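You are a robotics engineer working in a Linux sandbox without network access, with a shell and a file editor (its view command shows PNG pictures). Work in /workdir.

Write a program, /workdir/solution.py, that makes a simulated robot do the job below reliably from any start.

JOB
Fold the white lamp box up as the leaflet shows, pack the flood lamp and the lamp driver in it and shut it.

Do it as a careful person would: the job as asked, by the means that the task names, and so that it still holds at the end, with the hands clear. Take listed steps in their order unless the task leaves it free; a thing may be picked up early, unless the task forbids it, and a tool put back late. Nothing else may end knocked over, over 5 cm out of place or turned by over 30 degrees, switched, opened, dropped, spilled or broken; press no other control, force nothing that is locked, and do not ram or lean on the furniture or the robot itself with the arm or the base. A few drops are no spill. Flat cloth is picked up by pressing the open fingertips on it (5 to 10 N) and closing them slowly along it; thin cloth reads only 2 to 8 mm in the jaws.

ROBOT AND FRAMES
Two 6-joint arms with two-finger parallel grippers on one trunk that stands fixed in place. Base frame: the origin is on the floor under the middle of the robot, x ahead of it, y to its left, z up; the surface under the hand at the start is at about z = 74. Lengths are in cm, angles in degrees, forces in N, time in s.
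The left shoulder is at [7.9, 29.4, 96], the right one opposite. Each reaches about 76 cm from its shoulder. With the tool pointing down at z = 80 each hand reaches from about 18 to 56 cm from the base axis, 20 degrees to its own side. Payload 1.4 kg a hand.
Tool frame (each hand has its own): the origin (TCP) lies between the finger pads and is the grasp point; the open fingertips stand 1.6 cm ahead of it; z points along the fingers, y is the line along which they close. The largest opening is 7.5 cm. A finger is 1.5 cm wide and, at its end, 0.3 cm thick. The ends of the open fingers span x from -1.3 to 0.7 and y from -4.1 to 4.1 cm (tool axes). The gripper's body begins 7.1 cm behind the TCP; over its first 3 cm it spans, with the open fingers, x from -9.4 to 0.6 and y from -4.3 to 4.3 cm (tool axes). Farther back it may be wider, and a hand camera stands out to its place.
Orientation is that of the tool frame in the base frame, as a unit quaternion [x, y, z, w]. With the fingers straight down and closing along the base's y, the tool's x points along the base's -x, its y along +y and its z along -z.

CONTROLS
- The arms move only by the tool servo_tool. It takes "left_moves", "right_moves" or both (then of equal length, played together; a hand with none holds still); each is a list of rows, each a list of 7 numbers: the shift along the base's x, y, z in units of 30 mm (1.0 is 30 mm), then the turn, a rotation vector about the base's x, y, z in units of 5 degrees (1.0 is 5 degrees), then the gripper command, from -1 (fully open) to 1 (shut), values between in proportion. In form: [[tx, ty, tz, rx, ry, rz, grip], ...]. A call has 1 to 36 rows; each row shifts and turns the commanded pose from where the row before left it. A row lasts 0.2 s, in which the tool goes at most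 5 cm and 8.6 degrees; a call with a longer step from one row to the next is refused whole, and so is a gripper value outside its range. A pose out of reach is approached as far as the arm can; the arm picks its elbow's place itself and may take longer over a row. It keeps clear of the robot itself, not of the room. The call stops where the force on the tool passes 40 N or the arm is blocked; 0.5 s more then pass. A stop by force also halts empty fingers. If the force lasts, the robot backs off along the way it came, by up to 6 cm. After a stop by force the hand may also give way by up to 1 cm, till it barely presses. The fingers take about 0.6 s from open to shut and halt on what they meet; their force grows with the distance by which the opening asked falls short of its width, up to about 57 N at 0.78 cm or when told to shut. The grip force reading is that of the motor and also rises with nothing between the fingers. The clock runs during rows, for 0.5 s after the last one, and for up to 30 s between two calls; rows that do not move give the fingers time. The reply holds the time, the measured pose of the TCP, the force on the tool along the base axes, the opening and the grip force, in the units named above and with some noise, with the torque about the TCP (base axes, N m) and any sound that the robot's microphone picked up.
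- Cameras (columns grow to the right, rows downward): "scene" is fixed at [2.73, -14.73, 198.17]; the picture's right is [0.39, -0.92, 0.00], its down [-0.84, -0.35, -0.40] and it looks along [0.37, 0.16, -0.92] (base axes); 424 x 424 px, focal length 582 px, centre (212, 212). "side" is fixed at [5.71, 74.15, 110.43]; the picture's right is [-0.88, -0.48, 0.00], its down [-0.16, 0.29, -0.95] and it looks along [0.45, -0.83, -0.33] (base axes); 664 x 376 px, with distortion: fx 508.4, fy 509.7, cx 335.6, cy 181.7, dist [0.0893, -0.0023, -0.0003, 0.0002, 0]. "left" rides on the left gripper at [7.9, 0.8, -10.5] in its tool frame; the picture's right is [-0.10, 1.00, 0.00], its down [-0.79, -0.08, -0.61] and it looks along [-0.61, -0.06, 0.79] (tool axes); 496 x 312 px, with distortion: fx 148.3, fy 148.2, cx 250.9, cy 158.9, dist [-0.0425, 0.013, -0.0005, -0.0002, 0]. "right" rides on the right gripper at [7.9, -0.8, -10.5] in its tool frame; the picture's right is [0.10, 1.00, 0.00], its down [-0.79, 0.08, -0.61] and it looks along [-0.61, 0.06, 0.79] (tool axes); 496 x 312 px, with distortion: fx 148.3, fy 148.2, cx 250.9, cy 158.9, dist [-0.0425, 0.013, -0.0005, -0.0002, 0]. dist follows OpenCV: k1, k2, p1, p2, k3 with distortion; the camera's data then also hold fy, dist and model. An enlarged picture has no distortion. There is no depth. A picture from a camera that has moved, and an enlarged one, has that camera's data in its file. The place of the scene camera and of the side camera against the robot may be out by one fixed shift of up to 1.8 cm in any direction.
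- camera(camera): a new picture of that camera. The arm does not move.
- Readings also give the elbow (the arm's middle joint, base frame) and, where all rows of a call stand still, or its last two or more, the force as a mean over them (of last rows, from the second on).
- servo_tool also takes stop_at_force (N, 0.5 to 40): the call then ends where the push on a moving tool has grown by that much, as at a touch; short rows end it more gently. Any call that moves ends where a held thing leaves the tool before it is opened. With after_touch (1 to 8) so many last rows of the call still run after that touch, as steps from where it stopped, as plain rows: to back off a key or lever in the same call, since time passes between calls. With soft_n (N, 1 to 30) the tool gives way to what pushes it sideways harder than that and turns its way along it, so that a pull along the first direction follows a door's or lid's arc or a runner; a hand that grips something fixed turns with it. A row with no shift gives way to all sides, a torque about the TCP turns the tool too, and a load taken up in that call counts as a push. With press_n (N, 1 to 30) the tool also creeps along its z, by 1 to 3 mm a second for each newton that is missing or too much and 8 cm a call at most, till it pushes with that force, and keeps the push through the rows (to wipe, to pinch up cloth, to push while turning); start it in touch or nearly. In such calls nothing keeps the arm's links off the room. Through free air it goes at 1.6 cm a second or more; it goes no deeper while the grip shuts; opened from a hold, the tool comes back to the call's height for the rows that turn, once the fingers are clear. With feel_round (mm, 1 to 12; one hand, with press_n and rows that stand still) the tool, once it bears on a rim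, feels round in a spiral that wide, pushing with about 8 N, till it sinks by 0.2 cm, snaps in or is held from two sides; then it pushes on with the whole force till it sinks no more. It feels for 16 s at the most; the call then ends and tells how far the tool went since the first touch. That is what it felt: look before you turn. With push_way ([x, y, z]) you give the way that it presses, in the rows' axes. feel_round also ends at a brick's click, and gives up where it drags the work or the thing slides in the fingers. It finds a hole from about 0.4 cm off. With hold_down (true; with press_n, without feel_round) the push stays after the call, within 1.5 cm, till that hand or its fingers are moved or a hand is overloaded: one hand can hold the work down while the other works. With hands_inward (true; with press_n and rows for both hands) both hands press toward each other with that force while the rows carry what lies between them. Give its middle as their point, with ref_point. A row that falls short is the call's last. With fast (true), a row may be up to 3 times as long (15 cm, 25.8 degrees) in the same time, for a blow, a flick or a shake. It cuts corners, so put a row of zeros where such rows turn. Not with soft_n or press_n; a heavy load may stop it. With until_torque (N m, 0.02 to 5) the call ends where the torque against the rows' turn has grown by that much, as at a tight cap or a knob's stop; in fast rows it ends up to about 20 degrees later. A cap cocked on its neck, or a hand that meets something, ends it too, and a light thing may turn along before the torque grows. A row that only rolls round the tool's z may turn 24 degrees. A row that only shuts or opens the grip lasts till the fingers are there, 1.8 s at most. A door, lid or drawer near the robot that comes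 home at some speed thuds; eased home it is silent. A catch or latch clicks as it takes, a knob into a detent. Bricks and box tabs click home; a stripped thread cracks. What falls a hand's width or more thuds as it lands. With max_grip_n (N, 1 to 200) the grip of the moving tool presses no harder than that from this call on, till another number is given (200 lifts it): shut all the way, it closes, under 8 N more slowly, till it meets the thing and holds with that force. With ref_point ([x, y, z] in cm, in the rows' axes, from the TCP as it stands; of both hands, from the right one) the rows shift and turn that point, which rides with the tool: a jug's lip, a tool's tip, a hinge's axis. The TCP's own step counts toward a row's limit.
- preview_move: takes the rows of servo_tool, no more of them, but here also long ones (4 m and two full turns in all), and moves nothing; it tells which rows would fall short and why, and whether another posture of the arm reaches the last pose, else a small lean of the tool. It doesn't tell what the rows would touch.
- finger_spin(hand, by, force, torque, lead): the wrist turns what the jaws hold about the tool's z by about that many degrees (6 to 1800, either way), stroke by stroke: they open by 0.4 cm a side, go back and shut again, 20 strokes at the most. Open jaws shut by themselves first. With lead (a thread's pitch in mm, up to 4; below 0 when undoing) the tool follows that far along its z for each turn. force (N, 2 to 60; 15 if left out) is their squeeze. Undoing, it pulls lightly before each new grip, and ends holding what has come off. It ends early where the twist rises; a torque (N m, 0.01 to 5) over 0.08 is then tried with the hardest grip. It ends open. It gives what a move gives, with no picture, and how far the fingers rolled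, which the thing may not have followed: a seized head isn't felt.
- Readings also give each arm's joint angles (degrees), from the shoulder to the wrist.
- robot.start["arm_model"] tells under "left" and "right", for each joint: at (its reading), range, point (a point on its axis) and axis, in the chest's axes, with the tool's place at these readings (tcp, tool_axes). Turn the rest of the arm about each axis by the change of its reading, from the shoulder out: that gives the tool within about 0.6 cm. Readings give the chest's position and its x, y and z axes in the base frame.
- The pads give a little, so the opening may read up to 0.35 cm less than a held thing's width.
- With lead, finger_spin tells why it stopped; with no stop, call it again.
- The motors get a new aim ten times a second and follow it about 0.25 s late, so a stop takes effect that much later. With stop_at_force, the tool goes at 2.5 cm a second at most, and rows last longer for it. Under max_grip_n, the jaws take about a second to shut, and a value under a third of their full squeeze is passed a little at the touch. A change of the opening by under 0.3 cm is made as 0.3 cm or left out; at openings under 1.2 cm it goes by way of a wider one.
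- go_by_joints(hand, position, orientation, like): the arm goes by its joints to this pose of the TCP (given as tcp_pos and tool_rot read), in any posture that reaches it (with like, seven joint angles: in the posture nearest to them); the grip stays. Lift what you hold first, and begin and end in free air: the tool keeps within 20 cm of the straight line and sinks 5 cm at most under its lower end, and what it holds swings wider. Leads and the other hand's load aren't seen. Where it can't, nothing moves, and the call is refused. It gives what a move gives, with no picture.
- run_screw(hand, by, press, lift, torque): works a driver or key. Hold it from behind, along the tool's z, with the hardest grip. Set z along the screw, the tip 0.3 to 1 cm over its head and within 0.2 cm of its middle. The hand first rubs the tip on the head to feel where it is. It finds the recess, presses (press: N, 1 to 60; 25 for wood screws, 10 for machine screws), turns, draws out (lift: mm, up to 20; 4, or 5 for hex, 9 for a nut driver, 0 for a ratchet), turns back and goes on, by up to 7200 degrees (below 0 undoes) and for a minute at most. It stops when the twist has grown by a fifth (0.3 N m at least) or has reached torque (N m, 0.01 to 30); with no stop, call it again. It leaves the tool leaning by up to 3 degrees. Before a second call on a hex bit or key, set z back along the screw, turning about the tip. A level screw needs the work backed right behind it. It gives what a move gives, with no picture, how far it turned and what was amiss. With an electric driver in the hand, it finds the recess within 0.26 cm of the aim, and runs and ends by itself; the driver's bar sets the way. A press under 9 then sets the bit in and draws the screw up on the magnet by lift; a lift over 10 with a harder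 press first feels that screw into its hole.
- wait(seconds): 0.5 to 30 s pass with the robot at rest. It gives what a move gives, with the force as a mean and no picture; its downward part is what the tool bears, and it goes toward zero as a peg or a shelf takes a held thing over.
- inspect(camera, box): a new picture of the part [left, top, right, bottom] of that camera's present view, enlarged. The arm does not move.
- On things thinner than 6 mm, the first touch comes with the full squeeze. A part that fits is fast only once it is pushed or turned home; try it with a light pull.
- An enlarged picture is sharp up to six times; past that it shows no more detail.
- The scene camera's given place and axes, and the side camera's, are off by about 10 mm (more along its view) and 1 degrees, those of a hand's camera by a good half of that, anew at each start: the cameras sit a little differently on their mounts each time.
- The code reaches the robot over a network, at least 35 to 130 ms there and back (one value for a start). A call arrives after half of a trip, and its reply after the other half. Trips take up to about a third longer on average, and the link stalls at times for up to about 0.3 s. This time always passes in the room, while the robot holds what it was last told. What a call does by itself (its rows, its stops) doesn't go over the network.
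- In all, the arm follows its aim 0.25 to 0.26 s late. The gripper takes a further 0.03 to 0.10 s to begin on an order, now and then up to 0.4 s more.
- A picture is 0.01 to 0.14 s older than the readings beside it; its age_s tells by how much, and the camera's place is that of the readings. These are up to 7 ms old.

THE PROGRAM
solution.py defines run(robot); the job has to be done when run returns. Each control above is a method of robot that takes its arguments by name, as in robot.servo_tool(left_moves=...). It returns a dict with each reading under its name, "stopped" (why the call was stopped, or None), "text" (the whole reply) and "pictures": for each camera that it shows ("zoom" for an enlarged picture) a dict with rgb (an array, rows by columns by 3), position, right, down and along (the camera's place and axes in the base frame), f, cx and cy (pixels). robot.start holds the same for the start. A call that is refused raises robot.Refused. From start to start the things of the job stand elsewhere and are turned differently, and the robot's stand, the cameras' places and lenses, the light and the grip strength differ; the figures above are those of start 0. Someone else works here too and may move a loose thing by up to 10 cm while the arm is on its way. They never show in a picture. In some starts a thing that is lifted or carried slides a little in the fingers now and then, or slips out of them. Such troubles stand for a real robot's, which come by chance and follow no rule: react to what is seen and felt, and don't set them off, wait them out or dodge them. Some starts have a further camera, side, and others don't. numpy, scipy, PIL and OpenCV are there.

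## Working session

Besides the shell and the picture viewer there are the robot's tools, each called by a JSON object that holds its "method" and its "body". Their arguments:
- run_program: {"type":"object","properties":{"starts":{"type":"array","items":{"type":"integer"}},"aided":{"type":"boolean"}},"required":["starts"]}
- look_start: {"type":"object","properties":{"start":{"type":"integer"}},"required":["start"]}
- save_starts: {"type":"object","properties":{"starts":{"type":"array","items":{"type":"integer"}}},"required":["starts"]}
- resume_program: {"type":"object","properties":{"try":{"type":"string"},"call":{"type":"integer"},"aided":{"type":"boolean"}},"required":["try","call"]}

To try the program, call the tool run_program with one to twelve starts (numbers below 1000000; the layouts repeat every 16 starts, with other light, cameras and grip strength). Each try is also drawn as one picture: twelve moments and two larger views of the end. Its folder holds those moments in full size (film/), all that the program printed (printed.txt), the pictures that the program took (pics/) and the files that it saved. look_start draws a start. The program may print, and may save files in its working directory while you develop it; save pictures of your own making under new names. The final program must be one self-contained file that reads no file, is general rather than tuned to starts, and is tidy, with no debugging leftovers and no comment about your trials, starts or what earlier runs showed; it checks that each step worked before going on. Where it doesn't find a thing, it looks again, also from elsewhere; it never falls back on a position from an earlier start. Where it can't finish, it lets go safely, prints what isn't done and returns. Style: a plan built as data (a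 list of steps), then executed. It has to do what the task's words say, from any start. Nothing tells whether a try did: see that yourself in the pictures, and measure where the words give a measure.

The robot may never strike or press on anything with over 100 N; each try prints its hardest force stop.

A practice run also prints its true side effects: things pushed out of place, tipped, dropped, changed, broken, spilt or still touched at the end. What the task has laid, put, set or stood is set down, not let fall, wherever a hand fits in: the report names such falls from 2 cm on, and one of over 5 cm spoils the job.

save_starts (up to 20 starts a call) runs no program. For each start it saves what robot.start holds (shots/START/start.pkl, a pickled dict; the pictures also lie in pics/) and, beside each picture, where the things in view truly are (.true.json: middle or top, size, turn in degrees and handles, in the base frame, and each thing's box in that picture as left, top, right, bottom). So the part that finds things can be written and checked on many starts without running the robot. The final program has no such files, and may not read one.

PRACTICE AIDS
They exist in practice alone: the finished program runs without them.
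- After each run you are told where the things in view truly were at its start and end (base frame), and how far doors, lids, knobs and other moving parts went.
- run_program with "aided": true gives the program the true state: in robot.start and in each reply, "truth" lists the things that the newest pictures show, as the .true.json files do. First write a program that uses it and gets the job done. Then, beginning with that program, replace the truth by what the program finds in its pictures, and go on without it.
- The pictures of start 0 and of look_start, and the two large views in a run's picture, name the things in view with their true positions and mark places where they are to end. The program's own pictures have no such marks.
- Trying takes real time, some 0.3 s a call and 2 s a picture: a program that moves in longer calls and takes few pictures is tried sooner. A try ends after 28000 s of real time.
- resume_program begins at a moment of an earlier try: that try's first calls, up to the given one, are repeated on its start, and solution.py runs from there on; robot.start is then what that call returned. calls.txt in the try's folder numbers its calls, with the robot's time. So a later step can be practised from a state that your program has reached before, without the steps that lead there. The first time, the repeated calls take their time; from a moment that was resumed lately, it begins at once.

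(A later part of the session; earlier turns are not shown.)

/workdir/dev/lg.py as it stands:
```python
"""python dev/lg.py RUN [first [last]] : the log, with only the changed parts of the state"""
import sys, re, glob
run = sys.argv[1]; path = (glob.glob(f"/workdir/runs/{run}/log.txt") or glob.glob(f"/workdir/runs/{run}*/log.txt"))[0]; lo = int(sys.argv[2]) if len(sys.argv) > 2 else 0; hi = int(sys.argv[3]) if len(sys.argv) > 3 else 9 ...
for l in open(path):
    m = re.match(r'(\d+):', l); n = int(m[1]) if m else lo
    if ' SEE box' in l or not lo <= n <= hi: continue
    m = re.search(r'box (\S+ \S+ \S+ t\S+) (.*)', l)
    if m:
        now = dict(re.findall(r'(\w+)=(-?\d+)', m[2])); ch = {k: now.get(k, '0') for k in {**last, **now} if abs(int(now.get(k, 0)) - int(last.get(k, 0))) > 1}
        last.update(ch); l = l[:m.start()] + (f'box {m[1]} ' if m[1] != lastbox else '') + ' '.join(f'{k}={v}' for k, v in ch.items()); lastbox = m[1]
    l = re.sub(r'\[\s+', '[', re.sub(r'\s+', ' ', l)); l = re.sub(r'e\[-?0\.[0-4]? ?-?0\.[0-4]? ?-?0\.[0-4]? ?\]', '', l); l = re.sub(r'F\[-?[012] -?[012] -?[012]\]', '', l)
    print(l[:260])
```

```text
truly, parts that move: white lamp box front wall turns from 90 (shut) to 0 (open) degrees: 0 at the start, 0 to 0 on the way, 0 at the end; white lamp box left front ear turns from 90 (shut) to 0 (open) degrees: -0 at the start, -0 to -0 on the way, -0 at the end; white lamp box right front ear turns from 90 (shut) to 0 (open) degrees: -0 at the start, -0 to -0 on the way, -0 at the end; white lamp box left outer wall turns from 90 (shut) to 0 (open) degrees: -0 at the start, -0 to -0 on the way, -0 at the end; white lamp box right outer wall turns from 90 (shut) to 0 (open) degrees: -0 at the start, -0 to -0 on the way, -0 at the end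; white lamp box back wall turns from 90 (shut) to 0 (open) degrees: -0 at the start, -0 to -0 on the way, -0 at the end; white lamp box left wall top turns from 90 (shut) to 0 (open) degrees: -0 at the start, -0 to -0 on the way, -0 at the end; white lamp box right wall top turns from 90 (shut) to 0 (open) degrees: -0 at the start, -0 to -0 on the way, -0 at the end

start 6: the program ran to its end; ended at 595 s after 295 calls; force stops 1, the hardest at 40 N; side effects: none; picture: runs/047_start6/film.png
truly, at the start (base frame, cm): white lamp box middle [36.3, -8.8, 74.1], turned -78.0 degrees; flood lamp middle [45.5, 28.2, 75.2], turned -37.0 degrees; white lamp box inside top [36.7, -8.8, 74.2], turned -78.0 degrees; lamp driver middle [42.7, -39.7, 74.9], turned -148.0 degrees; red plug middle [37.2, 54.6, 74.6], turned -90.0 degrees; red lead middle [27.9, 56.9, 74.3]; red plug middle [37.2, 59.3, 74.6], turned -90.0 degrees; white lamp box right inner wall middle [40.0, -26.8, 74.1], turned to -0.0 degrees (shut 90.0, open 0.0); white lamp box right front ear middle [30.6, -20.8, 74.1], turned to -0.0 degrees (shut 90.0, open 0.0); white lamp box right wall top middle [39.3, -23.6, 74.1], turned to -0.0 degrees (shut 90.0, open 0.0); white lamp box right outer wall middle [38.7, -20.3, 74.1], turned to -0.0 degrees (shut 90.0, open 0.0); white lamp box left inner wall middle [32.6, 9.1, 74.1], turned to -0.0 degrees (shut 90.0, open 0.0); white lamp box left wall top middle [33.3, 5.9, 74.1], turned to -0.0 degrees (shut 90.0, open 0.0); white lamp box front wall middle [28.3, -10.5, 74.1], turned to 0.0 degrees (shut 90.0, open 0.0); white lamp box right back ear middle [46.3, -17.6, 74.1], turned to 0.0 degrees (shut 90.0, open 0.0)
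truly, at the end (base frame, cm): white lamp box middle [40.4, 0.3, 74.1], turned -91.0 degrees; flood lamp middle [40.0, 2.5, 75.4], turned -2.0 degrees; white lamp box inside top [40.8, 0.3, 74.2], turned -91.0 degrees; lamp driver middle [40.8, -3.6, 75.1], turned 180.0 degrees; white lamp box left wall top middle [40.5, 8.7, 80.3], turned to 90.4 degrees (shut 90.0, open 0.0); white lamp box right wall top middle [40.3, -8.1, 80.3], turned to 88.4 degrees (shut 90.0, open 0.0); white lamp box left front ear middle [37.6, 8.7, 77.1], turned to 89.6 degrees (shut 90.0, open 0.0); white lamp box right front ear middle [37.4, -8.0, 77.1], turned to 89.6 degrees (shut 90.0, open 0.0); white lamp box left outer wall middle [40.5, 8.9, 77.2], turned to 89.6 degrees (shut 90.0, open 0.0); white lamp box right outer wall middle [40.3, -8.3, 77.2], turned to 89.6 degrees (shut 90.0, open 0.0); white lamp box left lid wing middle [40.5, 8.0, 77.8], turned to 90.5 degrees (shut 90.0, open 0.0); white lamp box left inner wall middle [40.5, 8.4, 77.3], turned to 88.9 degrees (shut 90.0, open 0.0); white lamp box right lid wing middle [40.4, -7.5, 77.8], turned to 89.1 degrees (shut 90.0, open 0.0); white lamp box right inner wall middle [40.3, -7.8, 77.3], turned to 90.9 degrees (shut 90.0, open 0.0); white lamp box left back ear middle [43.3, 8.6, 77.0], turned to 89.5 degrees (shut 90.0, open 0.0); white lamp box right back ear middle [43.1, -8.1, 77.0], turned to 89.5 degrees (shut 90.0, open 0.0)
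truly, parts that move: white lamp box right inner wall turns from 90 (shut) to 0 (open) degrees: -0 at the start, -0 to 108.8 on the way, 90.9 at the end; white lamp box right front ear turns from 90 (shut) to 0 (open) degrees: -0 at the start, -29.5 to 172 on the way, 89.6 at the end; white lamp box right wall top turns from 90 (shut) to 0 (open) degrees: -0 at the start, -0.2 to 91.3 on the way, 88.4 at the end; white lamp box right outer wall turns from 90 (shut) to 0 (open) degrees: -0 at the start, -0 to 90.4 on the way, 89.6 at the end; white lamp box left inner wall turns from 90 (shut) to 0 (open) degrees: -0 at the start, -0.1 to 107.2 on the way, 88.9 at the end; white lamp box left wall top turns from 90 (shut) to 0 (open) degrees: -0 at the start, -0.1 to 98.9 on the way, 90.4 at the end; white lamp box front wall turns from 90 (shut) to 0 (open) degrees: 0 at the start, 0 to 153.7 on the way, 89.2 at the end; white lamp box right back ear turns from 90 (shut) to 0 (open) degrees: 0 at the start, -31.1 to 153.8 on the way, 89.5 at the end

start 8: the program ran to its end; ended at 690 s after 341 calls; force stops 0; side effects: none; picture: runs/047_start8/film.png
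truly, at the start (base frame, cm): white lamp box middle [33.7, -17.4, 74.1], turned 57.0 degrees; flood lamp middle [47.3, 19.3, 75.2], turned -116.0 degrees; white lamp box inside top [33.3, -17.2, 74.2], turned 57.0 degrees; lamp driver middle [44.1, -36.4, 74.9], turned 110.0 degrees; red plug middle [37.2, 49.6, 74.6], turned -90.0 degrees; red lead middle [27.9, 51.9, 74.3]; red plug middle [37.2, 54.3, 74.6], turned -90.0 degrees; white lamp box left front ear middle [34.5, -30.6, 74.1], turned to -0.0 degrees (shut 90.0, open 0.0); white lamp box left outer wall middle [27.2, -27.2, 74.1], turned to -0.0 degrees (shut 90.0, open 0.0); white lamp box left wall top middle [25.4, -29.9, 74.1], turned to -0.0 degrees (shut 90.0, open 0.0); white lamp box left inner wall middle [23.6, -32.7, 74.1], turned to -0.0 degrees (shut 90.0, open 0.0); white lamp box front wall middle [40.5, -21.9, 74.1], turned to 0.0 degrees (shut 90.0, open 0.0); white lamp box left back ear middle [21.1, -21.8, 74.1], turned to 0.0 degrees (shut 90.0, open 0.0); white lamp box back wall middle [26.8, -12.9, 74.1], turned to -0.0 degrees (shut 90.0, open 0.0); white lamp box left lid wing middle [14.5, -16.8, 74.1], turned to 0.0 degrees (shut 90.0, open 0.0); white lamp box right front ear middle [46.2, -13.0, 74.1], turned to -0.0 degrees (shut 90.0, open 0.0)
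truly, at the end (base frame, cm): white lamp box middle [38.8, 0.1, 74.1], turned -89.0 degrees; flood lamp middle [38.4, 2.1, 75.4], turned -90.0 degrees; white lamp box inside top [39.2, 0.1, 74.2], turned -89.0 degrees; lamp driver middle [38.9, -3.5, 75.1], turned -178.0 degrees; white lamp box left wall top middle [38.6, 8.4, 80.3], turned to 87.9 degrees (shut 90.0, open 0.0); white lamp box right wall top middle [39.0, -8.3, 80.3], turned to 87.8 degrees (shut 90.0, open 0.0); white lamp box left front ear middle [35.7, 8.4, 77.1], turned to 89.4 degrees (shut 90.0, open 0.0); white lamp box right front ear middle [36.1, -8.4, 77.1], turned to 89.4 degrees (shut 90.0, open 0.0); white lamp box left outer wall middle [38.6, 8.7, 77.2], turned to 89.6 degrees (shut 90.0, open 0.0); white lamp box left lid wing middle [38.6, 7.9, 77.8], turned to 89.1 degrees (shut 90.0, open 0.0); white lamp box left inner wall middle [38.6, 8.2, 77.3], turned to 91.5 degrees (shut 90.0, open 0.0); white lamp box right outer wall middle [39.0, -8.5, 77.2], turned to 89.6 degrees (shut 90.0, open 0.0); white lamp box right lid wing middle [39.0, -7.7, 77.8], turned to 89.1 degrees (shut 90.0, open 0.0); white lamp box right inner wall middle [39.0, -8.0, 77.3], turned to 91.6 degrees (shut 90.0, open 0.0); white lamp box left back ear middle [41.4, 8.5, 77.0], turned to 89.5 degrees (shut 90.0, open 0.0); white lamp box right back ear middle [41.8, -8.2, 77.0], turned to 89.5 degrees (shut 90.0, open 0.0)
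truly, parts that move: white lamp box left front ear turns from 90 (shut) to 0 (open) degrees: -0 at the start, -21.1 to 165.8 on the way, 89.4 at the end; white lamp box left outer wall turns from 90 (shut) to 0 (open) degrees: -0 at the start, -0.1 to 90.4 on the way, 89.6 at the end; white lamp box left wall top turns from 90 (shut) to 0 (open) degrees: -0 at the start, -0.1 to 98.2 on the way, 87.9 at the end; white lamp box left inner wall turns from 90 (shut) to 0 (open) degrees: -0 at the start, -0.2 to 106.9 on the way, 91.5 at the end; white lamp box front wall turns from 90 (shut) to 0 (open) degrees: 0 at the start, -0.1 to 150.2 on the way, 89.2 at the end; white lamp box left back ear turns from 90 (shut) to 0 (open) degrees: 0 at the start, -32.4 to 167.7 on the way, 89.5 at the end; white lamp box back wall turns from 90 (shut) to 0 (open) degrees: -0 at the start, -0.1 to 154.1 on the way, 91.2 at the end; white lamp box left lid wing turns from 90 (shut) to 0 (open) degrees: 0 at the start, 0 to 162.1 on the way, 89.1 at the end

start 9: the program ran to its end; ended at 641 s after 315 calls; force stops 0; side effects: none; picture: runs/047_start9/film.png
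truly, at the start (base frame, cm): white lamp box middle [35.3, -16.3, 74.1], turned -21.0 degrees; flood lamp middle [30.5, 33.3, 75.2], turned 168.0 degrees; white lamp box inside top [35.4, -15.9, 74.2], turned -21.0 degrees; lamp driver middle [45.9, -33.2, 74.9], turned 118.0 degrees; white lamp box right front ear middle [42.2, -27.6, 74.1], turned to -0.0 degrees (shut 90.0, open 0.0); white lamp box front wall middle [32.3, -23.9, 74.1], turned to 0.0 degrees (shut 90.0, open 0.0); white lamp box right outer wall middle [46.2, -20.6, 74.1], turned to -0.0 degrees (shut 90.0, open 0.0); white lamp box right wall top middle [49.3, -21.8, 74.1], turned to -0.0 degrees (shut 90.0, open 0.0); white lamp box right inner wall middle [52.3, -23.0, 74.1], turned to -0.0 degrees (shut 90.0, open 0.0); white lamp box right back ear middle [48.1, -12.7, 74.1], turned to 0.0 degrees (shut 90.0, open 0.0); white lamp box left lid wing middle [31.9, 2.6, 74.1], turned to 0.0 degrees (shut 90.0, open 0.0); white lamp box back wall middle [38.3, -8.6, 74.1], turned to -0.0 degrees (shut 90.0, open 0.0); white lamp box left front ear middle [22.5, -19.9, 74.1], turned to -0.0 degrees (shut 90.0, open 0.0); white lamp box left back ear middle [28.4, -4.9, 74.1], turned to 0.0 degrees (shut 90.0, open 0.0); white lamp box left outer wall middle [24.4, -12.0, 74.1], turned to -0.0 degrees (shut 90.0, open 0.0); white lamp box lid middle [41.2, -1.1, 74.1], turned to -0.0 degrees (shut 90.0, open 0.0)
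truly, at the end (base frame, cm): white lamp box middle [39.4, 0.1, 74.1], turned -90.0 degrees; flood lamp middle [39.0, 2.2, 75.4], turned 90.0 degrees; white lamp box inside top [39.8, 0.1, 74.2], turned -90.0 degrees; lamp driver middle [39.3, -3.6, 75.1], turned 179.0 degrees; white lamp box right wall top middle [39.4, -8.3, 80.3], turned to 94.1 degrees (shut 90.0, open 0.0); white lamp box left wall top middle [39.3, 8.5, 80.3], turned to 91.7 degrees (shut 90.0, open 0.0); white lamp box right front ear middle [36.5, -8.3, 77.1], turned to 89.5 degrees (shut 90.0, open 0.0); white lamp box left front ear middle [36.4, 8.5, 77.1], turned to 89.5 degrees (shut 90.0, open 0.0); white lamp box right outer wall middle [39.4, -8.5, 77.2], turned to 89.6 degrees (shut 90.0, open 0.0); white lamp box right lid wing middle [39.4, -7.7, 77.8], turned to 89.1 degrees (shut 90.0, open 0.0); white lamp box left outer wall middle [39.3, 8.7, 77.2], turned to 89.6 degrees (shut 90.0, open 0.0); white lamp box right inner wall middle [39.4, -8.0, 77.2], turned to 85.2 degrees (shut 90.0, open 0.0); white lamp box left lid wing middle [39.4, 7.9, 77.8], turned to 89.3 degrees (shut 90.0, open 0.0); white lamp box left inner wall middle [39.3, 8.2, 77.3], turned to 87.7 degrees (shut 90.0, open 0.0); white lamp box right back ear middle [42.2, -8.2, 77.0], turned to 89.5 degrees (shut 90.0, open 0.0); white lamp box left back ear middle [42.1, 8.5, 77.0], turned to 89.5 degrees (shut 90.0, open 0.0)
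truly, parts that move: white lamp box right front ear turns from 90 (shut) to 0 (open) degrees: -0 at the start, -24.2 to 162.7 on the way, 89.5 at the end; white lamp box front wall turns from 90 (shut) to 0 (open) degrees: 0 at the start, 0 to 151.2 on the way, 89.2 at the end; white lamp box right outer wall turns from 90 (shut) to 0 (open) degrees: -0 at the start, -0.1 to 90.4 on the way, 89.6 at the end; white lamp box right wall top turns from 90 (shut) to 0 (open) degrees: -0 at the start, -0.4 to 98.1 on the way, 94.1 at the end; white lamp box right inner wall turns from 90 (shut) to 0 (open) degrees: -0 at the start, -0.2 to 103.6 on the way, 85.2 at the end; white lamp box right back ear turns from 90 (shut) to 0 (open) degrees: 0 at the start, -34.7 to 152.1 on the way, 89.5 at the end; white lamp box left lid wing turns from 90 (shut) to 0 (open) degrees: 0 at the start, -0.3 to 163.7 on the way, 89.3 at the end; white lamp box back wall turns from 90 (shut) to 0 (open) degrees: -0 at the start, -0 to 154.7 on the way, 91.2 at the end

start 10: the program ran to its end; ended at 577 s after 264 calls; force stops 0; side effects: sales box is still touched; sales box right inner is still touched; picture: runs/047_start10/film.png
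truly, at the start (base frame, cm): white lamp box middle [24.9, -7.2, 74.1], turned -111.0 degrees; flood lamp middle [37.7, 33.8, 75.2], turned 85.0 degrees; white lamp box inside top [25.3, -7.3, 74.2], turned -111.0 degrees; lamp driver middle [44.5, -26.8, 74.9], turned 81.0 degrees; white lamp box left inner wall middle [31.5, 9.9, 74.1], turned to -0.0 degrees (shut 90.0, open 0.0); white lamp box left wall top middle [30.3, 6.8, 74.1], turned to -0.0 degrees (shut 90.0, open 0.0); white lamp box left outer wall middle [29.1, 3.7, 74.1], turned to -0.0 degrees (shut 90.0, open 0.0); white lamp box left front ear middle [21.2, 5.6, 74.1], turned to -0.0 degrees (shut 90.0, open 0.0); white lamp box left back ear middle [36.2, -0.2, 74.1], turned to 0.0 degrees (shut 90.0, open 0.0); white lamp box left lid wing middle [43.8, -3.7, 74.1], turned to 0.0 degrees (shut 90.0, open 0.0); white lamp box right back ear middle [28.5, -19.9, 74.1], turned to 0.0 degrees (shut 90.0, open 0.0); white lamp box back wall middle [32.5, -10.2, 74.1], turned to -0.0 degrees (shut 90.0, open 0.0); white lamp box front wall middle [17.3, -4.2, 74.1], turned to 0.0 degrees (shut 90.0, open 0.0); white lamp box right outer wall middle [20.6, -18.1, 74.1], turned to -0.0 degrees (shut 90.0, open 0.0); white lamp box right lid wing middle [36.5, -22.5, 74.1], turned to 0.0 degrees (shut 90.0, open 0.0); white lamp box right wall top middle [19.4, -21.2, 74.1], turned to -0.0 degrees (shut 90.0, open 0.0)
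truly, at the end (base frame, cm): white lamp box middle [41.2, 0.4, 74.1], turned -92.0 degrees; flood lamp middle [37.7, 33.8, 75.2], turned 85.0 degrees; white lamp box inside top [41.6, 0.4, 74.2], turned -92.0 degrees; lamp driver middle [42.0, -32.6, 74.9], turned 1.0 degrees; white lamp box right inner wall middle [41.2, -0.1, 78.2], turned to -36.0 degrees (shut 90.0, open 0.0); white lamp box right wall top middle [41.1, -1.9, 75.6], turned to -8.0 degrees (shut 90.0, open 0.0); white lamp box left front ear middle [34.8, 9.0, 77.4], turned to 88.9 degrees (shut 90.0, open 0.0); white lamp box left outer wall middle [41.7, 12.1, 74.1], turned to 0.0 degrees (shut 90.0, open 0.0); white lamp box front wall middle [33.3, 0.7, 75.5], turned to 26.8 degrees (shut 90.0, open 0.0); white lamp box left back ear middle [48.2, 8.4, 77.4], turned to 91.0 degrees (shut 90.0, open 0.0); white lamp box back wall middle [49.0, 0.0, 75.5], turned to 26.6 degrees (shut 90.0, open 0.0); white lamp box right outer wall middle [40.9, -5.2, 74.8], turned to 167.1 degrees (shut 90.0, open 0.0); white lamp box left wall top middle [41.8, 15.4, 74.1], turned to -0.0 degrees (shut 90.0, open 0.0); white lamp box right front ear middle [33.3, -5.4, 75.7], turned to 172.0 degrees (shut 90.0, open 0.0); white lamp box right back ear middle [48.5, -6.1, 75.7], turned to 172.0 degrees (shut 90.0, open 0.0); white lamp box left inner wall middle [42.0, 18.6, 74.1], turned to 0.0 degrees (shut 90.0, open 0.0)
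truly, parts that move: white lamp box left inner wall turns from 90 (shut) to 0 (open) degrees: -0 at the start, -0 to 0.1 on the way, 0 at the end; white lamp box left wall top turns from 90 (shut) to 0 (open) degrees: -0 at the start, -0.1 to 0.5 on the way, -0 at the end; white lamp box left outer wall turns from 90 (shut) to 0 (open) degrees: -0 at the start, -0 to 0.3 on the way, 0 at the end; white lamp box left front ear turns from 90 (shut) to 0 (open) degrees: -0 at the start, -7.6 to 159.4 on the way, 88.9 at the end; white lamp box left back ear turns from 90 (shut) to 0 (open) degrees: 0 at the start, -27.6 to 162.8 on the way, 91 at the end; white lamp box left lid wing turns from 90 (shut) to 0 (open) degrees: 0 at the start, 0 to 0.2 on the way, 0.1 at the end; white lamp box right back ear turns from 90 (shut) to 0 (open) degrees: 0 at the start, -27.6 to 172 on the way, 172 at the end; white lamp box back wall turns from 90 (shut) to 0 (open) degrees: -0 at the start, -0.1 to 152.7 on the way, 26.6 at the end

start 11: the program ran to its end; ended at 486 s after 278 calls; force stops 0; side effects: none; picture: runs/047_start11/film.png
truly, at the start (base frame, cm): white lamp box middle [35.3, 7.7, 74.1], turned -58.0 degrees; flood lamp middle [22.6, 35.9, 75.2], turned 154.0 degrees; white lamp box inside top [35.6, 7.9, 74.2], turned -58.0 degrees; lamp driver middle [29.8, -20.9, 74.9], turned -42.0 degrees; white lamp box right front ear middle [34.2, -5.6, 74.1], turned to -0.0 degrees (shut 90.0, open 0.0); white lamp box left inner wall middle [25.5, 23.1, 74.1], turned to -0.0 degrees (shut 90.0, open 0.0); white lamp box left back ear middle [36.4, 20.9, 74.1], turned to 0.0 degrees (shut 90.0, open 0.0); white lamp box left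 wall top middle [27.2, 20.3, 74.1], turned to -0.0 degrees (shut 90.0, open 0.0); white lamp box left outer wall middle [29.0, 17.5, 74.1], turned to -0.0 degrees (shut 90.0, open 0.0); white lamp box right outer wall middle [41.6, -2.2, 74.1], turned to -0.0 degrees (shut 90.0, open 0.0); white lamp box right wall top middle [43.4, -5.0, 74.1], turned to -0.0 degrees (shut 90.0, open 0.0); white lamp box front wall middle [28.4, 3.3, 74.1], turned to 0.0 degrees (shut 90.0, open 0.0); white lamp box left lid wing middle [43.7, 24.9, 74.1], turned to 0.0 degrees (shut 90.0, open 0.0); white lamp box right inner wall middle [45.1, -7.8, 74.1], turned to -0.0 degrees (shut 90.0, open 0.0); white lamp box left front ear middle [22.8, 12.3, 74.1], turned to -0.0 degrees (shut 90.0, open 0.0); white lamp box right back ear middle [47.8, 3.0, 74.1], turned to 0.0 degrees (shut 90.0, open 0.0)
truly, at the end (base frame, cm): white lamp box middle [39.9, 0.6, 74.1], turned -94.0 degrees; flood lamp middle [42.9, 35.7, 75.2], turned 179.0 degrees; white lamp box inside top [40.3, 0.6, 74.2], turned -94.0 degrees; lamp driver middle [41.4, -33.4, 74.9], turned 0.0 degrees; white lamp box right lid wing middle [44.6, -9.7, 85.4], turned to 0.1 degrees (shut 90.0, open 0.0); white lamp box right wall top middle [39.4, -7.7, 80.3], turned to 90.6 degrees (shut 90.0, open 0.0); white lamp box right front ear middle [36.5, -7.5, 77.1], turned to 89.4 degrees (shut 90.0, open 0.0); white lamp box right outer wall middle [39.4, -7.9, 77.2], turned to 89.6 degrees (shut 90.0, open 0.0); white lamp box right inner wall middle [39.4, -7.4, 77.3], turned to 88.7 degrees (shut 90.0, open 0.0); white lamp box right back ear middle [42.3, -7.9, 77.1], turned to 89.4 degrees (shut 90.0, open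 0.0); white lamp box left lid wing middle [45.8, 10.4, 85.4], turned to 0.1 degrees (shut 90.0, open 0.0); white lamp box left wall top middle [40.4, 9.0, 80.3], turned to 88.2 degrees (shut 90.0, open 0.0); white lamp box left outer wall middle [40.4, 9.2, 77.2], turned to 89.6 degrees (shut 90.0, open 0.0); white lamp box tuck flap middle [45.4, 0.3, 93.1], turned to 0.7 degrees (shut 90.0, open 0.0); white lamp box left front ear middle [37.5, 9.2, 77.1], turned to 89.4 degrees (shut 90.0, open 0.0); white lamp box left inner wall middle [40.4, 8.7, 77.3], turned to 91.2 degrees (shut 90.0, open 0.0)
truly, parts that move: white lamp box right front ear turns from 90 (shut) to 0 (open) degrees: -0 at the start, -16.3 to 162.1 on the way, 89.4 at the end; white lamp box left inner wall turns from 90 (shut) to 0 (open) degrees: -0 at the start, -0 to 105.4 on the way, 91.2 at the end; white lamp box left back ear turns from 90 (shut) to 0 (open) degrees: 0 at the start, -30.4 to 169.4 on the way, 89.5 at the end; white lamp box left wall top turns from 90 (shut) to 0 (open) degrees: -0 at the start, -0 to 100.9 on the way, 88.2 at the end; white lamp box left outer wall turns from 90 (shut) to 0 (open) degrees: -0 at the start, -0.1 to 90.5 on the way, 89.6 at the end; white lamp box right outer wall turns from 90 (shut) to 0 (open) degrees: -0 at the start, -0 to 90.4 on the way, 89.6 at the end; white lamp box right wall top turns from 90 (shut) to 0 (open) degrees: -0 at the start, -1.6 to 97 on the way, 90.6 at the end; white lamp box front wall turns from 90 (shut) to 0 (open) degrees: 0 at the start, 0 to 148.4 on the way, 89.2 at the end

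start 12: the program ran to its end; ended at 174 s after 109 calls; force stops 0; side effects: none; picture: runs/047_start12/film.png
truly, at the start (base frame, cm): white lamp box middle [27.2, -3.7, 74.1], turned -135.0 degrees; flood lamp middle [20.9, 25.4, 75.2], turned -16.0 degrees; white lamp box inside top [27.5, -4.0, 74.2], turned -135.0 degrees; lamp driver middle [24.5, -43.1, 74.9], turned 148.0 degrees; white lamp box right lid wing middle [31.8, -22.3, 74.1], turned to 0.0 degrees (shut 90.0, open 0.0); white lamp box front wall middle [21.4, 2.0, 74.1], turned to 0.0 degrees (shut 90.0, open 0.0); white lamp box left front ear middle [28.9, 9.5, 74.1], turned to -0.0 degrees (shut 90.0, open 0.0); white lamp box lid middle [38.8, -15.1, 74.1], turned to -0.0 degrees (shut 90.0, open 0.0); white lamp box left outer wall middle [35.4, 4.6, 74.1], turned to -0.0 degrees (shut 90.0, open 0.0); white lamp box right back ear middle [25.5, -16.9, 74.1], turned to 0.0 degrees (shut 90.0, open 0.0); white lamp box tuck flap middle [44.3, -20.6, 74.1], turned to -0.0 degrees (shut 90.0, open 0.0); white lamp box left wall top middle [37.8, 7.0, 74.1], turned to -0.0 degrees (shut 90.0, open 0.0); white lamp box back wall middle [33.1, -9.5, 74.1], turned to -0.0 degrees (shut 90.0, open 0.0); white lamp box left back ear middle [40.4, -1.8, 74.1], turned to 0.0 degrees (shut 90.0, open 0.0); white lamp box left inner wall middle [40.1, 9.3, 74.1], turned to -0.0 degrees (shut 90.0, open 0.0); white lamp box right front ear middle [14.1, -5.6, 74.1], turned to -0.0 degrees (shut 90.0, open 0.0)
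truly, at the end (base frame, cm): white lamp box middle [38.2, -3.9, 74.1], turned -157.0 degrees; flood lamp middle [41.6, 33.0, 75.2], turned 1.0 degrees; white lamp box inside top [38.4, -4.3, 74.2], turned -157.0 degrees; lamp driver middle [42.2, -33.7, 74.9], turned -179.0 degrees; white lamp box front wall middle [35.0, 3.6, 74.1], turned to -0.0 degrees (shut 90.0, open 0.0); white lamp box left front ear middle [44.8, 7.7, 74.1], turned to 0.3 degrees (shut 90.0, open 0.0); white lamp box right front ear middle [25.4, -0.7, 74.1], turned to 0.2 degrees (shut 90.0, open 0.0); white lamp box right lid wing middle [35.4, -22.9, 74.1], turned to 0.1 degrees (shut 90.0, open 0.0); white lamp box lid middle [44.7, -18.9, 74.1], turned to -0.0 degrees (shut 90.0, open 0.0); white lamp box right back ear middle [31.7, -15.4, 74.1], turned to 0.1 degrees (shut 90.0, open 0.0); white lamp box left outer wall middle [49.0, 0.7, 74.1], turned to -0.0 degrees (shut 90.0, open 0.0); white lamp box back wall middle [41.5, -11.4, 74.1], turned to 0.0 degrees (shut 90.0, open 0.0); white lamp box left wall top middle [52.1, 2.0, 74.1], turned to 0.0 degrees (shut 90.0, open 0.0); white lamp box tuck flap middle [47.7, -26.0, 74.1], turned to 0.1 degrees (shut 90.0, open 0.0); white lamp box left inner wall middle [55.1, 3.3, 74.1], turned to 0.0 degrees (shut 90.0, open 0.0); white lamp box right outer wall middle [27.5, -8.5, 74.1], turned to -0.0 degrees (shut 90.0, open 0.0)
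truly, parts that move: white lamp box right lid wing turns from 90 (shut) to 0 (open) degrees: 0 at the start, 0 to 0.1 on the way, 0.1 at the end; white lamp box front wall turns from 90 (shut) to 0 (open) degrees: 0 at the start, -0.1 to 0.1 on the way, -0 at the end; white lamp box left front ear turns from 90 (shut) to 0 (open) degrees: -0 at the start, -0 to 0.3 on the way, 0.3 at the end; white lamp box lid turns from 90 (shut) to 0 (open) degrees: -0 at the start, -0.1 to -0 on the way, -0 at the end; white lamp box left outer wall turns from 90 (shut) to 0 (open) degrees: -0 at the start, -0 to -0 on the way, -0 at the end; white lamp box right back ear turns from 90 (shut) to 0 (open) degrees: 0 at the start, 0 to 0.1 on the way, 0.1 at the end; white lamp box tuck flap turns from 90 (shut) to 0 (open) degrees: -0 at the start, -0 to 0.1 on the way, 0.1 at the end; white lamp box left wall top turns from 90 (shut) to 0 (open) degrees: -0 at the start, -0 to 0.1 on the way, 0 at the end

start 13: the program ran to its end; ended at 650 s after 332 calls; force stops 1, the hardest at 40 N; side effects: none; picture: runs/047_start13/film.png
truly, at the start (base frame, cm): white lamp box middle [43.1, -17.1, 74.1], turned -166.0 degrees; flood lamp middle [36.1, 21.7, 75.2], turned 57.0 degrees; white lamp box inside top [43.2, -17.5, 74.2], turned -166.0 degrees; lamp driver middle [56.2, -45.1, 74.9], turned -107.0 degrees; white lamp box right wall top middle [28.6, -20.7, 74.1], turned to -0.0 degrees (shut 90.0, open 0.0); white lamp box right back ear middle [34.8, -27.4, 74.1], turned to 0.0 degrees (shut 90.0, open 0.0); white lamp box right outer wall middle [31.8, -19.9, 74.1], turned to -0.0 degrees (shut 90.0, open 0.0); white lamp box right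 inner wall middle [25.4, -21.5, 74.1], turned to -0.0 degrees (shut 90.0, open 0.0); white lamp box right front ear middle [30.9, -11.8, 74.1], turned to -0.0 degrees (shut 90.0, open 0.0); white lamp box right lid wing middle [37.3, -35.4, 74.1], turned to 0.0 degrees (shut 90.0, open 0.0); white lamp box back wall middle [45.1, -25.1, 74.1], turned to -0.0 degrees (shut 90.0, open 0.0); white lamp box front wall middle [41.2, -9.2, 74.1], turned to 0.0 degrees (shut 90.0, open 0.0); white lamp box lid middle [47.1, -32.9, 74.1], turned to -0.0 degrees (shut 90.0, open 0.0); white lamp box left front ear middle [51.5, -6.8, 74.1], turned to -0.0 degrees (shut 90.0, open 0.0); white lamp box tuck flap middle [48.9, -40.4, 74.1], turned to -0.0 degrees (shut 90.0, open 0.0); white lamp box left back ear middle [55.3, -22.3, 74.1], turned to 0.0 degrees (shut 90.0, open 0.0)
truly, at the end (base frame, cm): white lamp box middle [40.4, 0.0, 74.1], turned -88.0 degrees; flood lamp middle [38.9, 2.2, 75.4], turned 91.0 degrees; white lamp box inside top [40.8, 0.0, 74.2], turned -88.0 degrees; lamp driver middle [40.0, -3.5, 75.1], turned -178.0 degrees; white lamp box left wall top middle [40.1, 8.4, 80.3], turned to 90.0 degrees (shut 90.0, open 0.0); white lamp box right wall top middle [40.7, -8.4, 80.3], turned to 94.2 degrees (shut 90.0, open 0.0); white lamp box left front ear middle [37.2, 8.2, 77.1], turned to 89.6 degrees (shut 90.0, open 0.0); white lamp box left outer wall middle [40.1, 8.6, 77.2], turned to 89.6 degrees (shut 90.0, open 0.0); white lamp box right front ear middle [37.8, -8.5, 77.1], turned to 89.6 degrees (shut 90.0, open 0.0); white lamp box left lid wing middle [40.1, 7.7, 77.8], turned to 90.6 degrees (shut 90.0, open 0.0); white lamp box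 left inner wall middle [40.1, 8.1, 77.3], turned to 89.3 degrees (shut 90.0, open 0.0); white lamp box right outer wall middle [40.7, -8.6, 77.2], turned to 89.6 degrees (shut 90.0, open 0.0); white lamp box right lid wing middle [40.7, -7.8, 77.8], turned to 89.1 degrees (shut 90.0, open 0.0); white lamp box right inner wall middle [40.7, -8.1, 77.2], turned to 85.1 degrees (shut 90.0, open 0.0); white lamp box left back ear middle [42.9, 8.5, 77.0], turned to 89.5 degrees (shut 90.0, open 0.0); white lamp box right back ear middle [43.5, -8.3, 77.0], turned to 89.5 degrees (shut 90.0, open 0.0)
truly, parts that move: white lamp box right wall top turns from 90 (shut) to 0 (open) degrees: -0 at the start, -0 to 96.1 on the way, 94.2 at the end; white lamp box right back ear turns from 90 (shut) to 0 (open) degrees: 0 at the start, -35.5 to 153 on the way, 89.5 at the end; white lamp box right outer wall turns from 90 (shut) to 0 (open) degrees: -0 at the start, -0.1 to 90.5 on the way, 89.6 at the end; white lamp box right inner wall turns from 90 (shut) to 0 (open) degrees: -0 at the start, -0 to 105.7 on the way, 85.1 at the end; white lamp box right front ear turns from 90 (shut) to 0 (open) degrees: -0 at the start, -23.1 to 172 on the way, 89.6 at the end; white lamp box right lid wing turns from 90 (shut) to 0 (open) degrees: 0 at the start, 0 to 161 on the way, 89.1 at the end; white lamp box back wall turns from 90 (shut) to 0 (open) degrees: -0 at the start, -0 to 154.9 on the way, 91.1 at the end; white lamp box front wall turns from 90 (shut) to 0 (open) degrees: 0 at the start, 0 to 151 on the way, 89.3 at the end

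start 15: the program ran to its end; ended at 672 s after 324 calls; force stops 1, the hardest at 40 N; side effects: none; picture: runs/047_start15/film.png
truly, at the start (base frame, cm): white lamp box middle [36.9, -1.8, 74.1], turned -116.0 degrees; flood lamp middle [42.6, 28.4, 75.2], turned -130.0 degrees; white lamp box inside top [37.3, -1.9, 74.2], turned -116.0 degrees; lamp driver middle [55.9, -32.1, 74.9], turned -120.0 degrees; white lamp box front wall middle [29.6, 1.9, 74.1], turned to 0.0 degrees (shut 90.0, open 0.0); white lamp box left front ear middle [34.5, 11.3, 74.1], turned to -0.0 degrees (shut 90.0, open 0.0); white lamp box right front ear middle [25.0, -7.7, 74.1], turned to -0.0 degrees (shut 90.0, open 0.0); white lamp box left outer wall middle [42.2, 8.7, 74.1], turned to -0.0 degrees (shut 90.0, open 0.0); white lamp box left wall top middle [43.6, 11.7, 74.1], turned to -0.0 degrees (shut 90.0, open 0.0); white lamp box left inner wall middle [45.1, 14.6, 74.1], turned to -0.0 degrees (shut 90.0, open 0.0); white lamp box right outer wall middle [31.7, -12.2, 74.1], turned to -0.0 degrees (shut 90.0, open 0.0); white lamp box back wall middle [44.3, -5.4, 74.1], turned to -0.0 degrees (shut 90.0, open 0.0); white lamp box left back ear middle [48.8, 4.1, 74.1], turned to 0.0 degrees (shut 90.0, open 0.0); white lamp box right wall top middle [30.2, -15.2, 74.1], turned to -0.0 degrees (shut 90.0, open 0.0); white lamp box right inner wall middle [28.8, -18.1, 74.1], turned to -0.0 degrees (shut 90.0, open 0.0); white lamp box right back ear middle [39.4, -14.8, 74.1], turned to 0.0 degrees (shut 90.0, open 0.0)
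truly, at the end (base frame, cm): white lamp box middle [39.0, -0.3, 74.1], turned -90.0 degrees; flood lamp middle [38.8, 2.0, 75.4], turned -90.0 degrees; white lamp box inside top [39.4, -0.3, 74.2], turned -90.0 degrees; lamp driver middle [39.9, -4.4, 75.1], turned 179.0 degrees; white lamp box left wall top middle [38.9, 8.1, 80.3], turned to 88.8 degrees (shut 90.0, open 0.0); white lamp box right wall top middle [39.0, -8.7, 80.3], turned to 88.0 degrees (shut 90.0, open 0.0); white lamp box left front ear middle [36.0, 8.1, 77.1], turned to 89.4 degrees (shut 90.0, open 0.0); white lamp box right front ear middle [36.1, -8.7, 77.1], turned to 89.5 degrees (shut 90.0, open 0.0); white lamp box left outer wall middle [38.9, 8.3, 77.2], turned to 89.6 degrees (shut 90.0, open 0.0); white lamp box left lid wing middle [38.9, 7.5, 77.8], turned to 89.1 degrees (shut 90.0, open 0.0); white lamp box right outer wall middle [39.0, -8.9, 77.2], turned to 89.6 degrees (shut 90.0, open 0.0); white lamp box left inner wall middle [38.9, 7.8, 77.3], turned to 90.6 degrees (shut 90.0, open 0.0); white lamp box right lid wing middle [39.0, -8.1, 77.8], turned to 89.1 degrees (shut 90.0, open 0.0); white lamp box right inner wall middle [39.0, -8.4, 77.3], turned to 91.4 degrees (shut 90.0, open 0.0); white lamp box left back ear middle [41.7, 8.1, 77.0], turned to 89.5 degrees (shut 90.0, open 0.0); white lamp box right back ear middle [41.8, -8.6, 77.0], turned to 89.5 degrees (shut 90.0, open 0.0)
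truly, parts that move: white lamp box front wall turns from 90 (shut) to 0 (open) degrees: 0 at the start, 0 to 147.7 on the way, 89.4 at the end; white lamp box left front ear turns from 90 (shut) to 0 (open) degrees: -0 at the start, -13.8 to 158.2 on the way, 89.4 at the end; white lamp box right front ear turns from 90 (shut) to 0 (open) degrees: -0 at the start, -13.8 to 162.6 on the way, 89.5 at the end; white lamp box left outer wall turns from 90 (shut) to 0 (open) degrees: -0 at the start, -0.1 to 90.4 on the way, 89.6 at the end; white lamp box left wall top turns from 90 (shut) to 0 (open) degrees: -0 at the start, -0.4 to 100.5 on the way, 88.8 at the end; white lamp box left inner wall turns from 90 (shut) to 0 (open) degrees: -0 at the start, -0.1 to 103.5 on the way, 90.6 at the end; white lamp box right outer wall turns from 90 (shut) to 0 (open) degrees: -0 at the start, -0.5 to 90.4 on the way, 89.6 at the end; white lamp box back wall turns from 90 (shut) to 0 (open) degrees: -0 at the start, -0 to 156.8 on the way, 91 at the end
```

```bash
cd /workdir; for s in 0 3 5 6 8 9 10 11 12 13 15; do echo "$s: $(grep -h ' DO ' runs/047_start$s/log.txt | awk '{printf "%s%s ", $3, ($5=="the" && $6=="box" && $3!=8)?"sq":""}') | $(grep -h 'FAILED\|ALL DONE\|CRASH' runs/047_start$s/log.txt | sed 's/ box [0-9].*//' | cut -c1-150)"; done; grep -h SAW runs/047_start*/log.txt | grep -c .; grep SAW runs/047_start*/log.txt | grep '!' | cut -c10-200
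```

```text
0: 0 1 2 3 4 5 6 7 8 9 9 10 11 12 13 14 15 16 17 18 22 23 24 25 27 28 29sq 29sq 29sq  | 275:533s FAILED 29 fold the left wing in could not set the box square before the robot
3: 0 2 3 3 4 5 6 6 7 8 9 9 9  | 126:248s FAILED 9 fold the left back ear in could not fold the left back ear in
5: 0 1 1 1 1 1 1  | 53:53s FAILED 1 set the lamp driver aside could not set the lamp driver aside
6: 0 2 3 4 5 6 7 8 9 10 11 12 13 14 15 16 17 18 22 23 24 25 27 28 29sq 29sq 29 30 31 32  | 295:595s ALL DONE
8: 0 2 3 3 3 3 3 4 5 6 6 7 8 9 10 11 12 13 14 15 16 17 18 22 23 24sq 24 25 27 28 29 30 31 32  | 341:690s ALL DONE
9: 0 1 1 3 4 5 6 6 7 8 9 9 10 11 12 13 14 15 16 17 18 19 22 23 24 25 27 28 29sq 29 30 31 32  | 315:641s ALL DONE
10: 0 1 3 3 3 3 3 4 5 6 6 7 8 9 10 11 12 13 14 15 15 16 17 17 18 19 19  | 264:577s FAILED 19 lock the right side wall could not lock the right side wall
11: 0 1 2 3 4 5 6 7 8 9 10 11 12 13 14 15 15 16 17 18 22 23 24 25 27 27 27 27 27 27 27 27 27 27 27  | 278:486s FAILED 27 pack the flood lamp could not pack the flood lamp
12: 0 1 2 3 3 3 3 3 3 3  | 109:174s FAILED 3 lay the flat box crosswise could not lay the flat box crosswise
13: 0 1 2 3 4 5 6 6 7 8 9 10 11 12 13 14 15 16 17 18 19 22 23 24sq 24 25 27 28 29 30 31 32  | 332:650s ALL DONE
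15: 0 2 3 4 5 6 6 7 8 8 9 10 11 12 13 14 15 16 17 18 22 23 24sq 24 25 27 28 29sq 29 30 31 32  | 324:672s ALL DONE
307
start10/log.txt:103:179s SAW (35.6,0.5,-80.8) err -0.3 -0.0 0.4 0.045/0.31! 0.000/0.89
start10/log.txt:210:445s SAW (40.3,-0.1,-2.3) err -0.3 0.1 0.9 rw+32 ro-18 ri+20 0.011/0.53! 0.001/0.75
start13/log.txt:82:120s SAW (34.8,2.2,-87.4) err -0.3 -0.2 0.4 0.090/0.18! 0.000/0.80
start15/log.txt:70:110s SAW (32.1,3.3,-83.8) err -0.1 -0.0 -0.3 0.046/0.27! 0.000/0.84
start15/log.txt:103:190s SAW (37.5,-16.4,-59.2) err -0.3 -0.1 -0.7 0.107/0.19! 0.000/0.83
start3/log.txt:77:115s SAW (34.5,-3.2,88.8) err -0.2 0.0 0.1 0.027/0.44! 0.000/0.86
start8/log.txt:103:176s SAW (34.0,-1.9,90.4) err -0.2 0.2 -0.7 0.046/0.35! 0.000/0.81
start9/log.txt:68:99s SAW (35.0,-2.8,86.5) err -0.3 0.3 0.4 0.038/0.26! 0.000/0.80
```

```bash
cd /workdir && python dev/lg.py 047_start0 236 275 | cut -c1-170 | tail -32; echo; python dev/lg.py 047_start5 10 30 | cut -c1-250
```

```text
244:472s r[1.6 -32.9 8.3]e[-1.2 -0.1 -0.7] l[-6.5 24.3 16.1] 
247:473s r[1.9 -32.7 3.2]e[-1. -0. -0.8] 
248:474s r[2.8 -32.9 0.7] 
249:478s r[2.5 -32.8 2.3]e[-0.5 -0.1 -0.4] 
250:481s r[-0.8 -3.8 8.3]e[-0.5 -0.2 -0.4] 
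251:482s r[-0.4 -4. 2.6]e[-0.6 -0.4 -0.5] 
252:484s r[0.2 -3.5 1.2] 
253:486s r[-0.4 -3.9 3.9] box 39.3 -0.4 0 t0 
254:487s r[-1.5 -3.3 10.5]e[0.3 0.3 0.5] 
255:489s l[-6.4 24.3 16.1] r[-6.2 -24. 15.6] 
257:489s SAW (38.3,-0.3,-0.2) err -0.8 -0.1 -0.9 tuck+15 lw+6 rw+5 0.002/0.77 
257:489s CP after 28 
257:489s DO 29 set the box square before the robot 
258:494s r[-6. -3.4 7.4]e[-0.6 -0.6 -0.6] l[-6.3 24.4 16.1] 
259:497s r[-5.2 -2.9 3.6]F[1 0 3] box 38.5 -0.3 0 t0 
260:501s r[-3.4 -2.4 9. ] box 39.2 -0.1 0 t0 front=91
261:503s r[-4.3 -16.1 12.6]e[-0.4 -0.5 -0.4] 
263:503s SAW (38.6,-0.1,0.7) err -0.4 -0.1 -0.0 tuck+16 lw+7 rw+7 0.000/0.76 
263:503s DO 29 set the box square before the robot 
264:508s l[-5.6 3. 7.7] r[-7.3 -24.2 15.8]e[-0.5 -0.4 -0.2] 
265:511s l[-5.2 2.6 3.8]F[-1 0 4] box 38.7 -0.1 1 t0 front=89
266:516s l[-3.4 2.5 9.3]e[0.2 -0.5 0.3] box 39.0 0.0 -1 t0 front=91
267:518s l[-4.2 16.3 12.9] 
269:518s SAW (38.4,0.1,-0.4) err -0.4 -0.0 -0.1 tuck+15 lw+7 rw+6 0.001/0.79 
269:518s DO 29 set the box square before the robot 
270:523s r[-6. -3.4 7.4]e[-0.7 -0.6 -0.6] l[-6.6 24. 16. ] 
271:526s r[-5.3 -2.8 3.6]F[-1 1 3] box 38.5 0.1 -1 t0 front=89
272:530s r[-3.5 -2.7 8.9] box 39.0 -0.1 0 t0 front=91
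273:533s r[-4.4 -16.6 12.7] 
275:533s SAW (38.5,-0.0,0.8) err -0.3 -0.1 0.1 tuck+17 lw+6 rw+8 0.000/0.76 
275:533s FAILED 29 fold the left wing in could not set the box square before the robot 
275:533s CP failed 

10:8s l[40.2 4.3 12.7] r[40. -22.2 12.8] box 37.8 -17.8 43 t0 
13:11s l[38.9 3.8 13.1] r[38.9 -22. 13.1] 
15:11s blank (38.6,-17.0,44.6) true (37.8,-17.8,43.0) edge 22.0 goal (34.0,-4.0,88.0) 8 {'ld': ('(56.3,-49.2,77.3)', [54.8, -50.3, 74.9]), 'fl': ('(41.1,30.4,82.7)', [41.4, 29.4, 75.2])} 
15:11s DO 1 set the lamp driver aside 
16:14s r[-7.9 -30.5 10.4]e[-1.9 4.9 1.4]F[-6 14 7] l[24.1 33.7 16.2] 
18:14s DO 1 set the lamp driver aside 
19:17s l[24. 33.8 16.2] r[-9.7 -0.5 16.2] 
20:18s l[19.3 28.6 20.5]e[0.3 -0.1 0.5] r[-4.4 4.5 20.3] 
23:22s r[-7.8 -30.9 10.4]e[-1.5 4.1 1.4]F[-5 15 6] l[24. 33.9 15.9] 
25:22s DO 1 set the lamp driver aside 
26:25s l[24.1 33.8 15.8] r[-9.8 -0.3 16. ] 
27:26s l[19.1 28.6 20.2] r[-4.7 4.6 20.3] 
30:30s r[-8.2 -30.6 10.5]e[-1.9 4.1 1.5]F[-6 8 4] l[24.2 33.8 16. ] 
```

```bash
cd /workdir && python dev/lg.py 047_start3 84 126 | cut -c1-200; echo;  python dev/lg.py 047_start11 238 255 | cut -c1-200; grep -h "blank" runs/047_start11/log.txt | cut -c1-300
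```

```text
84:132s r[-12.5 -2.5 -0.3]F[1 0 12] box 33.8 -3.3 89 t0 front=10 back=43 tuck=4
85:134s r[-10.9 -2.7 -0. ]e[0.3 0.6 -0. ]F[-1 -13 3] front=12
86:137s r[-6.3 -2.9 5.4]e[0.4 0. 0.5]F[-1 -3 2] front=79
87:139s r[-14.1 -2.5 4.9]e[-0. -0.5 -0.1] front=40
89:139s SAW (34.6,-3.6,89.2) err -0.1 -0.4 0.5 0.001/0.79 
89:139s DO 7 fold the front and back walls up 
90:144s r[-2.7 0.3 1.5]e[-0.3 -0.9 -1.2]F[-2 -3 2] front=136
91:146s r[-2.7 0.3 0.9]e[-0.3 -1.2 -1.3]F[0 -3 11] front=143 lfe=-8 rfe=-8
92:149s l[20.6 -0.4 23.1] front=147 lfe=-11 rfe=-11
93:152s l[13.1 0.6 2.8]e[-0.6 0.1 -0.2] 
94:155s l[2.2 0.2 2.8] box 33.9 -3.2 86 t0 back=138
95:159s r[-21.7 -0.4 10.5]e[0.4 0.3 0.5] box 33.9 -3.0 87 t0 front=87 lfe=0 rfe=0 lbe=-2 rbe=-2
96:160s l[2.1 0.2 2.1]e[-0.2 0.6 -0.2]F[-1 1 16] back=147 lbe=-9 rbe=-9
98:176s l[21.9 -0.2 12.1] box 34.3 -4.6 90 t0 front=72 back=93 lbe=-16 rbe=-16
100:176s SAW (34.9,-4.5,89.4) err -0.3 0.0 -0.2 0.000/0.86 
100:176s DO 8 set the box square before the robot 
101:183s l[-5.4 3.1 7.9]e[-0.3 0.5 -0.1] r[-19.5 2.9 16.2] 
102:187s l[-5.9 2.9 4. ]F[-2 1 3] box 34.3 -4.9 90 t0 front=90 back=91
103:195s l[7.4 0. 9.3] box 38.4 -0.3 -1 t0 front=86 back=87
104:197s l[20.7 0.9 13.1] 
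106:197s SAW (39.5,-0.3,-1.8) err 0.2 -0.0 -0.5 0.000/0.90 
106:197s CP after 8 
106:197s DO 9 fold the left back ear in 
107:202s r[-3.4 -3.4 4.7]e[-0.5 -0.3 -0.3] l[-2.8 21.3 14.2] 
108:203s r[-2.3 -3.4 1. ] 
109:205s r[-2.6 -3.7 0. ]F[0 1 12] box 38.4 -0.4 -1 t0 
111:205s SAW (39.3,-0.2,-2.0) err -0.0 0.1 -0.7 0.000/0.87 
112:210s l[7.5 10.8 3. ]F[3 -1 -1] lbe=-12
113:217s l[5.6 5.4 3.5]e[0.9 -0.1 0.8] back=78 lbe=22
114:219s l[2.6 15.1 6.3] 
116:219s SAW (39.2,-0.3,-2.2) err -0.1 0.1 -0.8 0.000/0.82 
116:219s DO 9 fold the left back ear in 
117:224s l[5.9 11.8 3.1] 
118:231s l[5.6 5.6 3.4]e[0.9 0. 0.7] 
119:233s l[2.9 15.1 6.2] 
121:233s SAW (39.2,-0.4,-2.2) err -0.1 0.0 -0.9 0.000/0.81 
121:233s DO 9 fold the left back ear in 
122:239s l[5.8 11.9 3.1] 
123:245s l[5.6 5.7 3.6]e[0.9 0.1 0.9] back=80
124:248s l[3.1 15.1 6.4] lbe=20
126:248s SAW (39.2,-0.3,-2.3) err -0.1 0.0 -1.0 0.000/0.81 
126:248s FAILED 9 fold the left back ear in could not fold the left back ear in 
126:248s CP failed 

238:458s DO 27 set the flood lamp aside 
239:460s l[-7. 22.4 16. ]e[0.9 -0.3 -0. ] r[-5.5 -25.6 15.5]e[-0.1 -0.4 -0.5] box 39.9 0.6 -4 t0 front=89 back=89 lfe=89 lbe=90 lo=90 lt=88 li=91 rfe=89 rbe=89 ro=90 rt=91 ri=89
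240:461s l[-7.3 15.6 20.1] r[-5.9 -18.1 20.1] 
242:461s DO 27 pack the flood lamp 
243:463s l[-7.8 22.5 15.8] r[-5.7 -25.7 15.7] 
245:463s SAW (38.8,0.9,-3.0) err -0.2 0.1 -0.6 0.000/0.78 
246:465s l[-0.1 35.3 8.5]e[-0.8 -0.1 -0.5] r[-5.7 -25.7 15.6] 
248:465s DO 27 set the flood lamp aside 
249:467s l[-7.3 22.5 16.1]e[0.7 -0.3 0.1] r[-5.7 -25.7 15.6] 
250:468s l[-7.6 15.6 20.2] r[-6.4 -18.3 20.2]e[-0.5 -0. 0.2] 
252:468s DO 27 pack the flood lamp 
253:470s l[-7.9 22.6 15.8] r[-5.9 -25.7 15.7]e[-0.5 -0.4 -0.3] 
255:470s SAW (38.6,0.9,-2.5) err -0.4 0.1 -0.1 0.000/0.79 
15:10s blank (34.6,7.7,33.8) true (35.3,7.7,32.0) edge 17.0 goal (34.0,-4.0,88.0) 8 {'ld': ('(29.5,-20.6,138.4)', [29.8, -20.9, 74.9]), 'fl': ('(20.2,37.4,150.6)', [22.6, 35.9, 75.2])}
```

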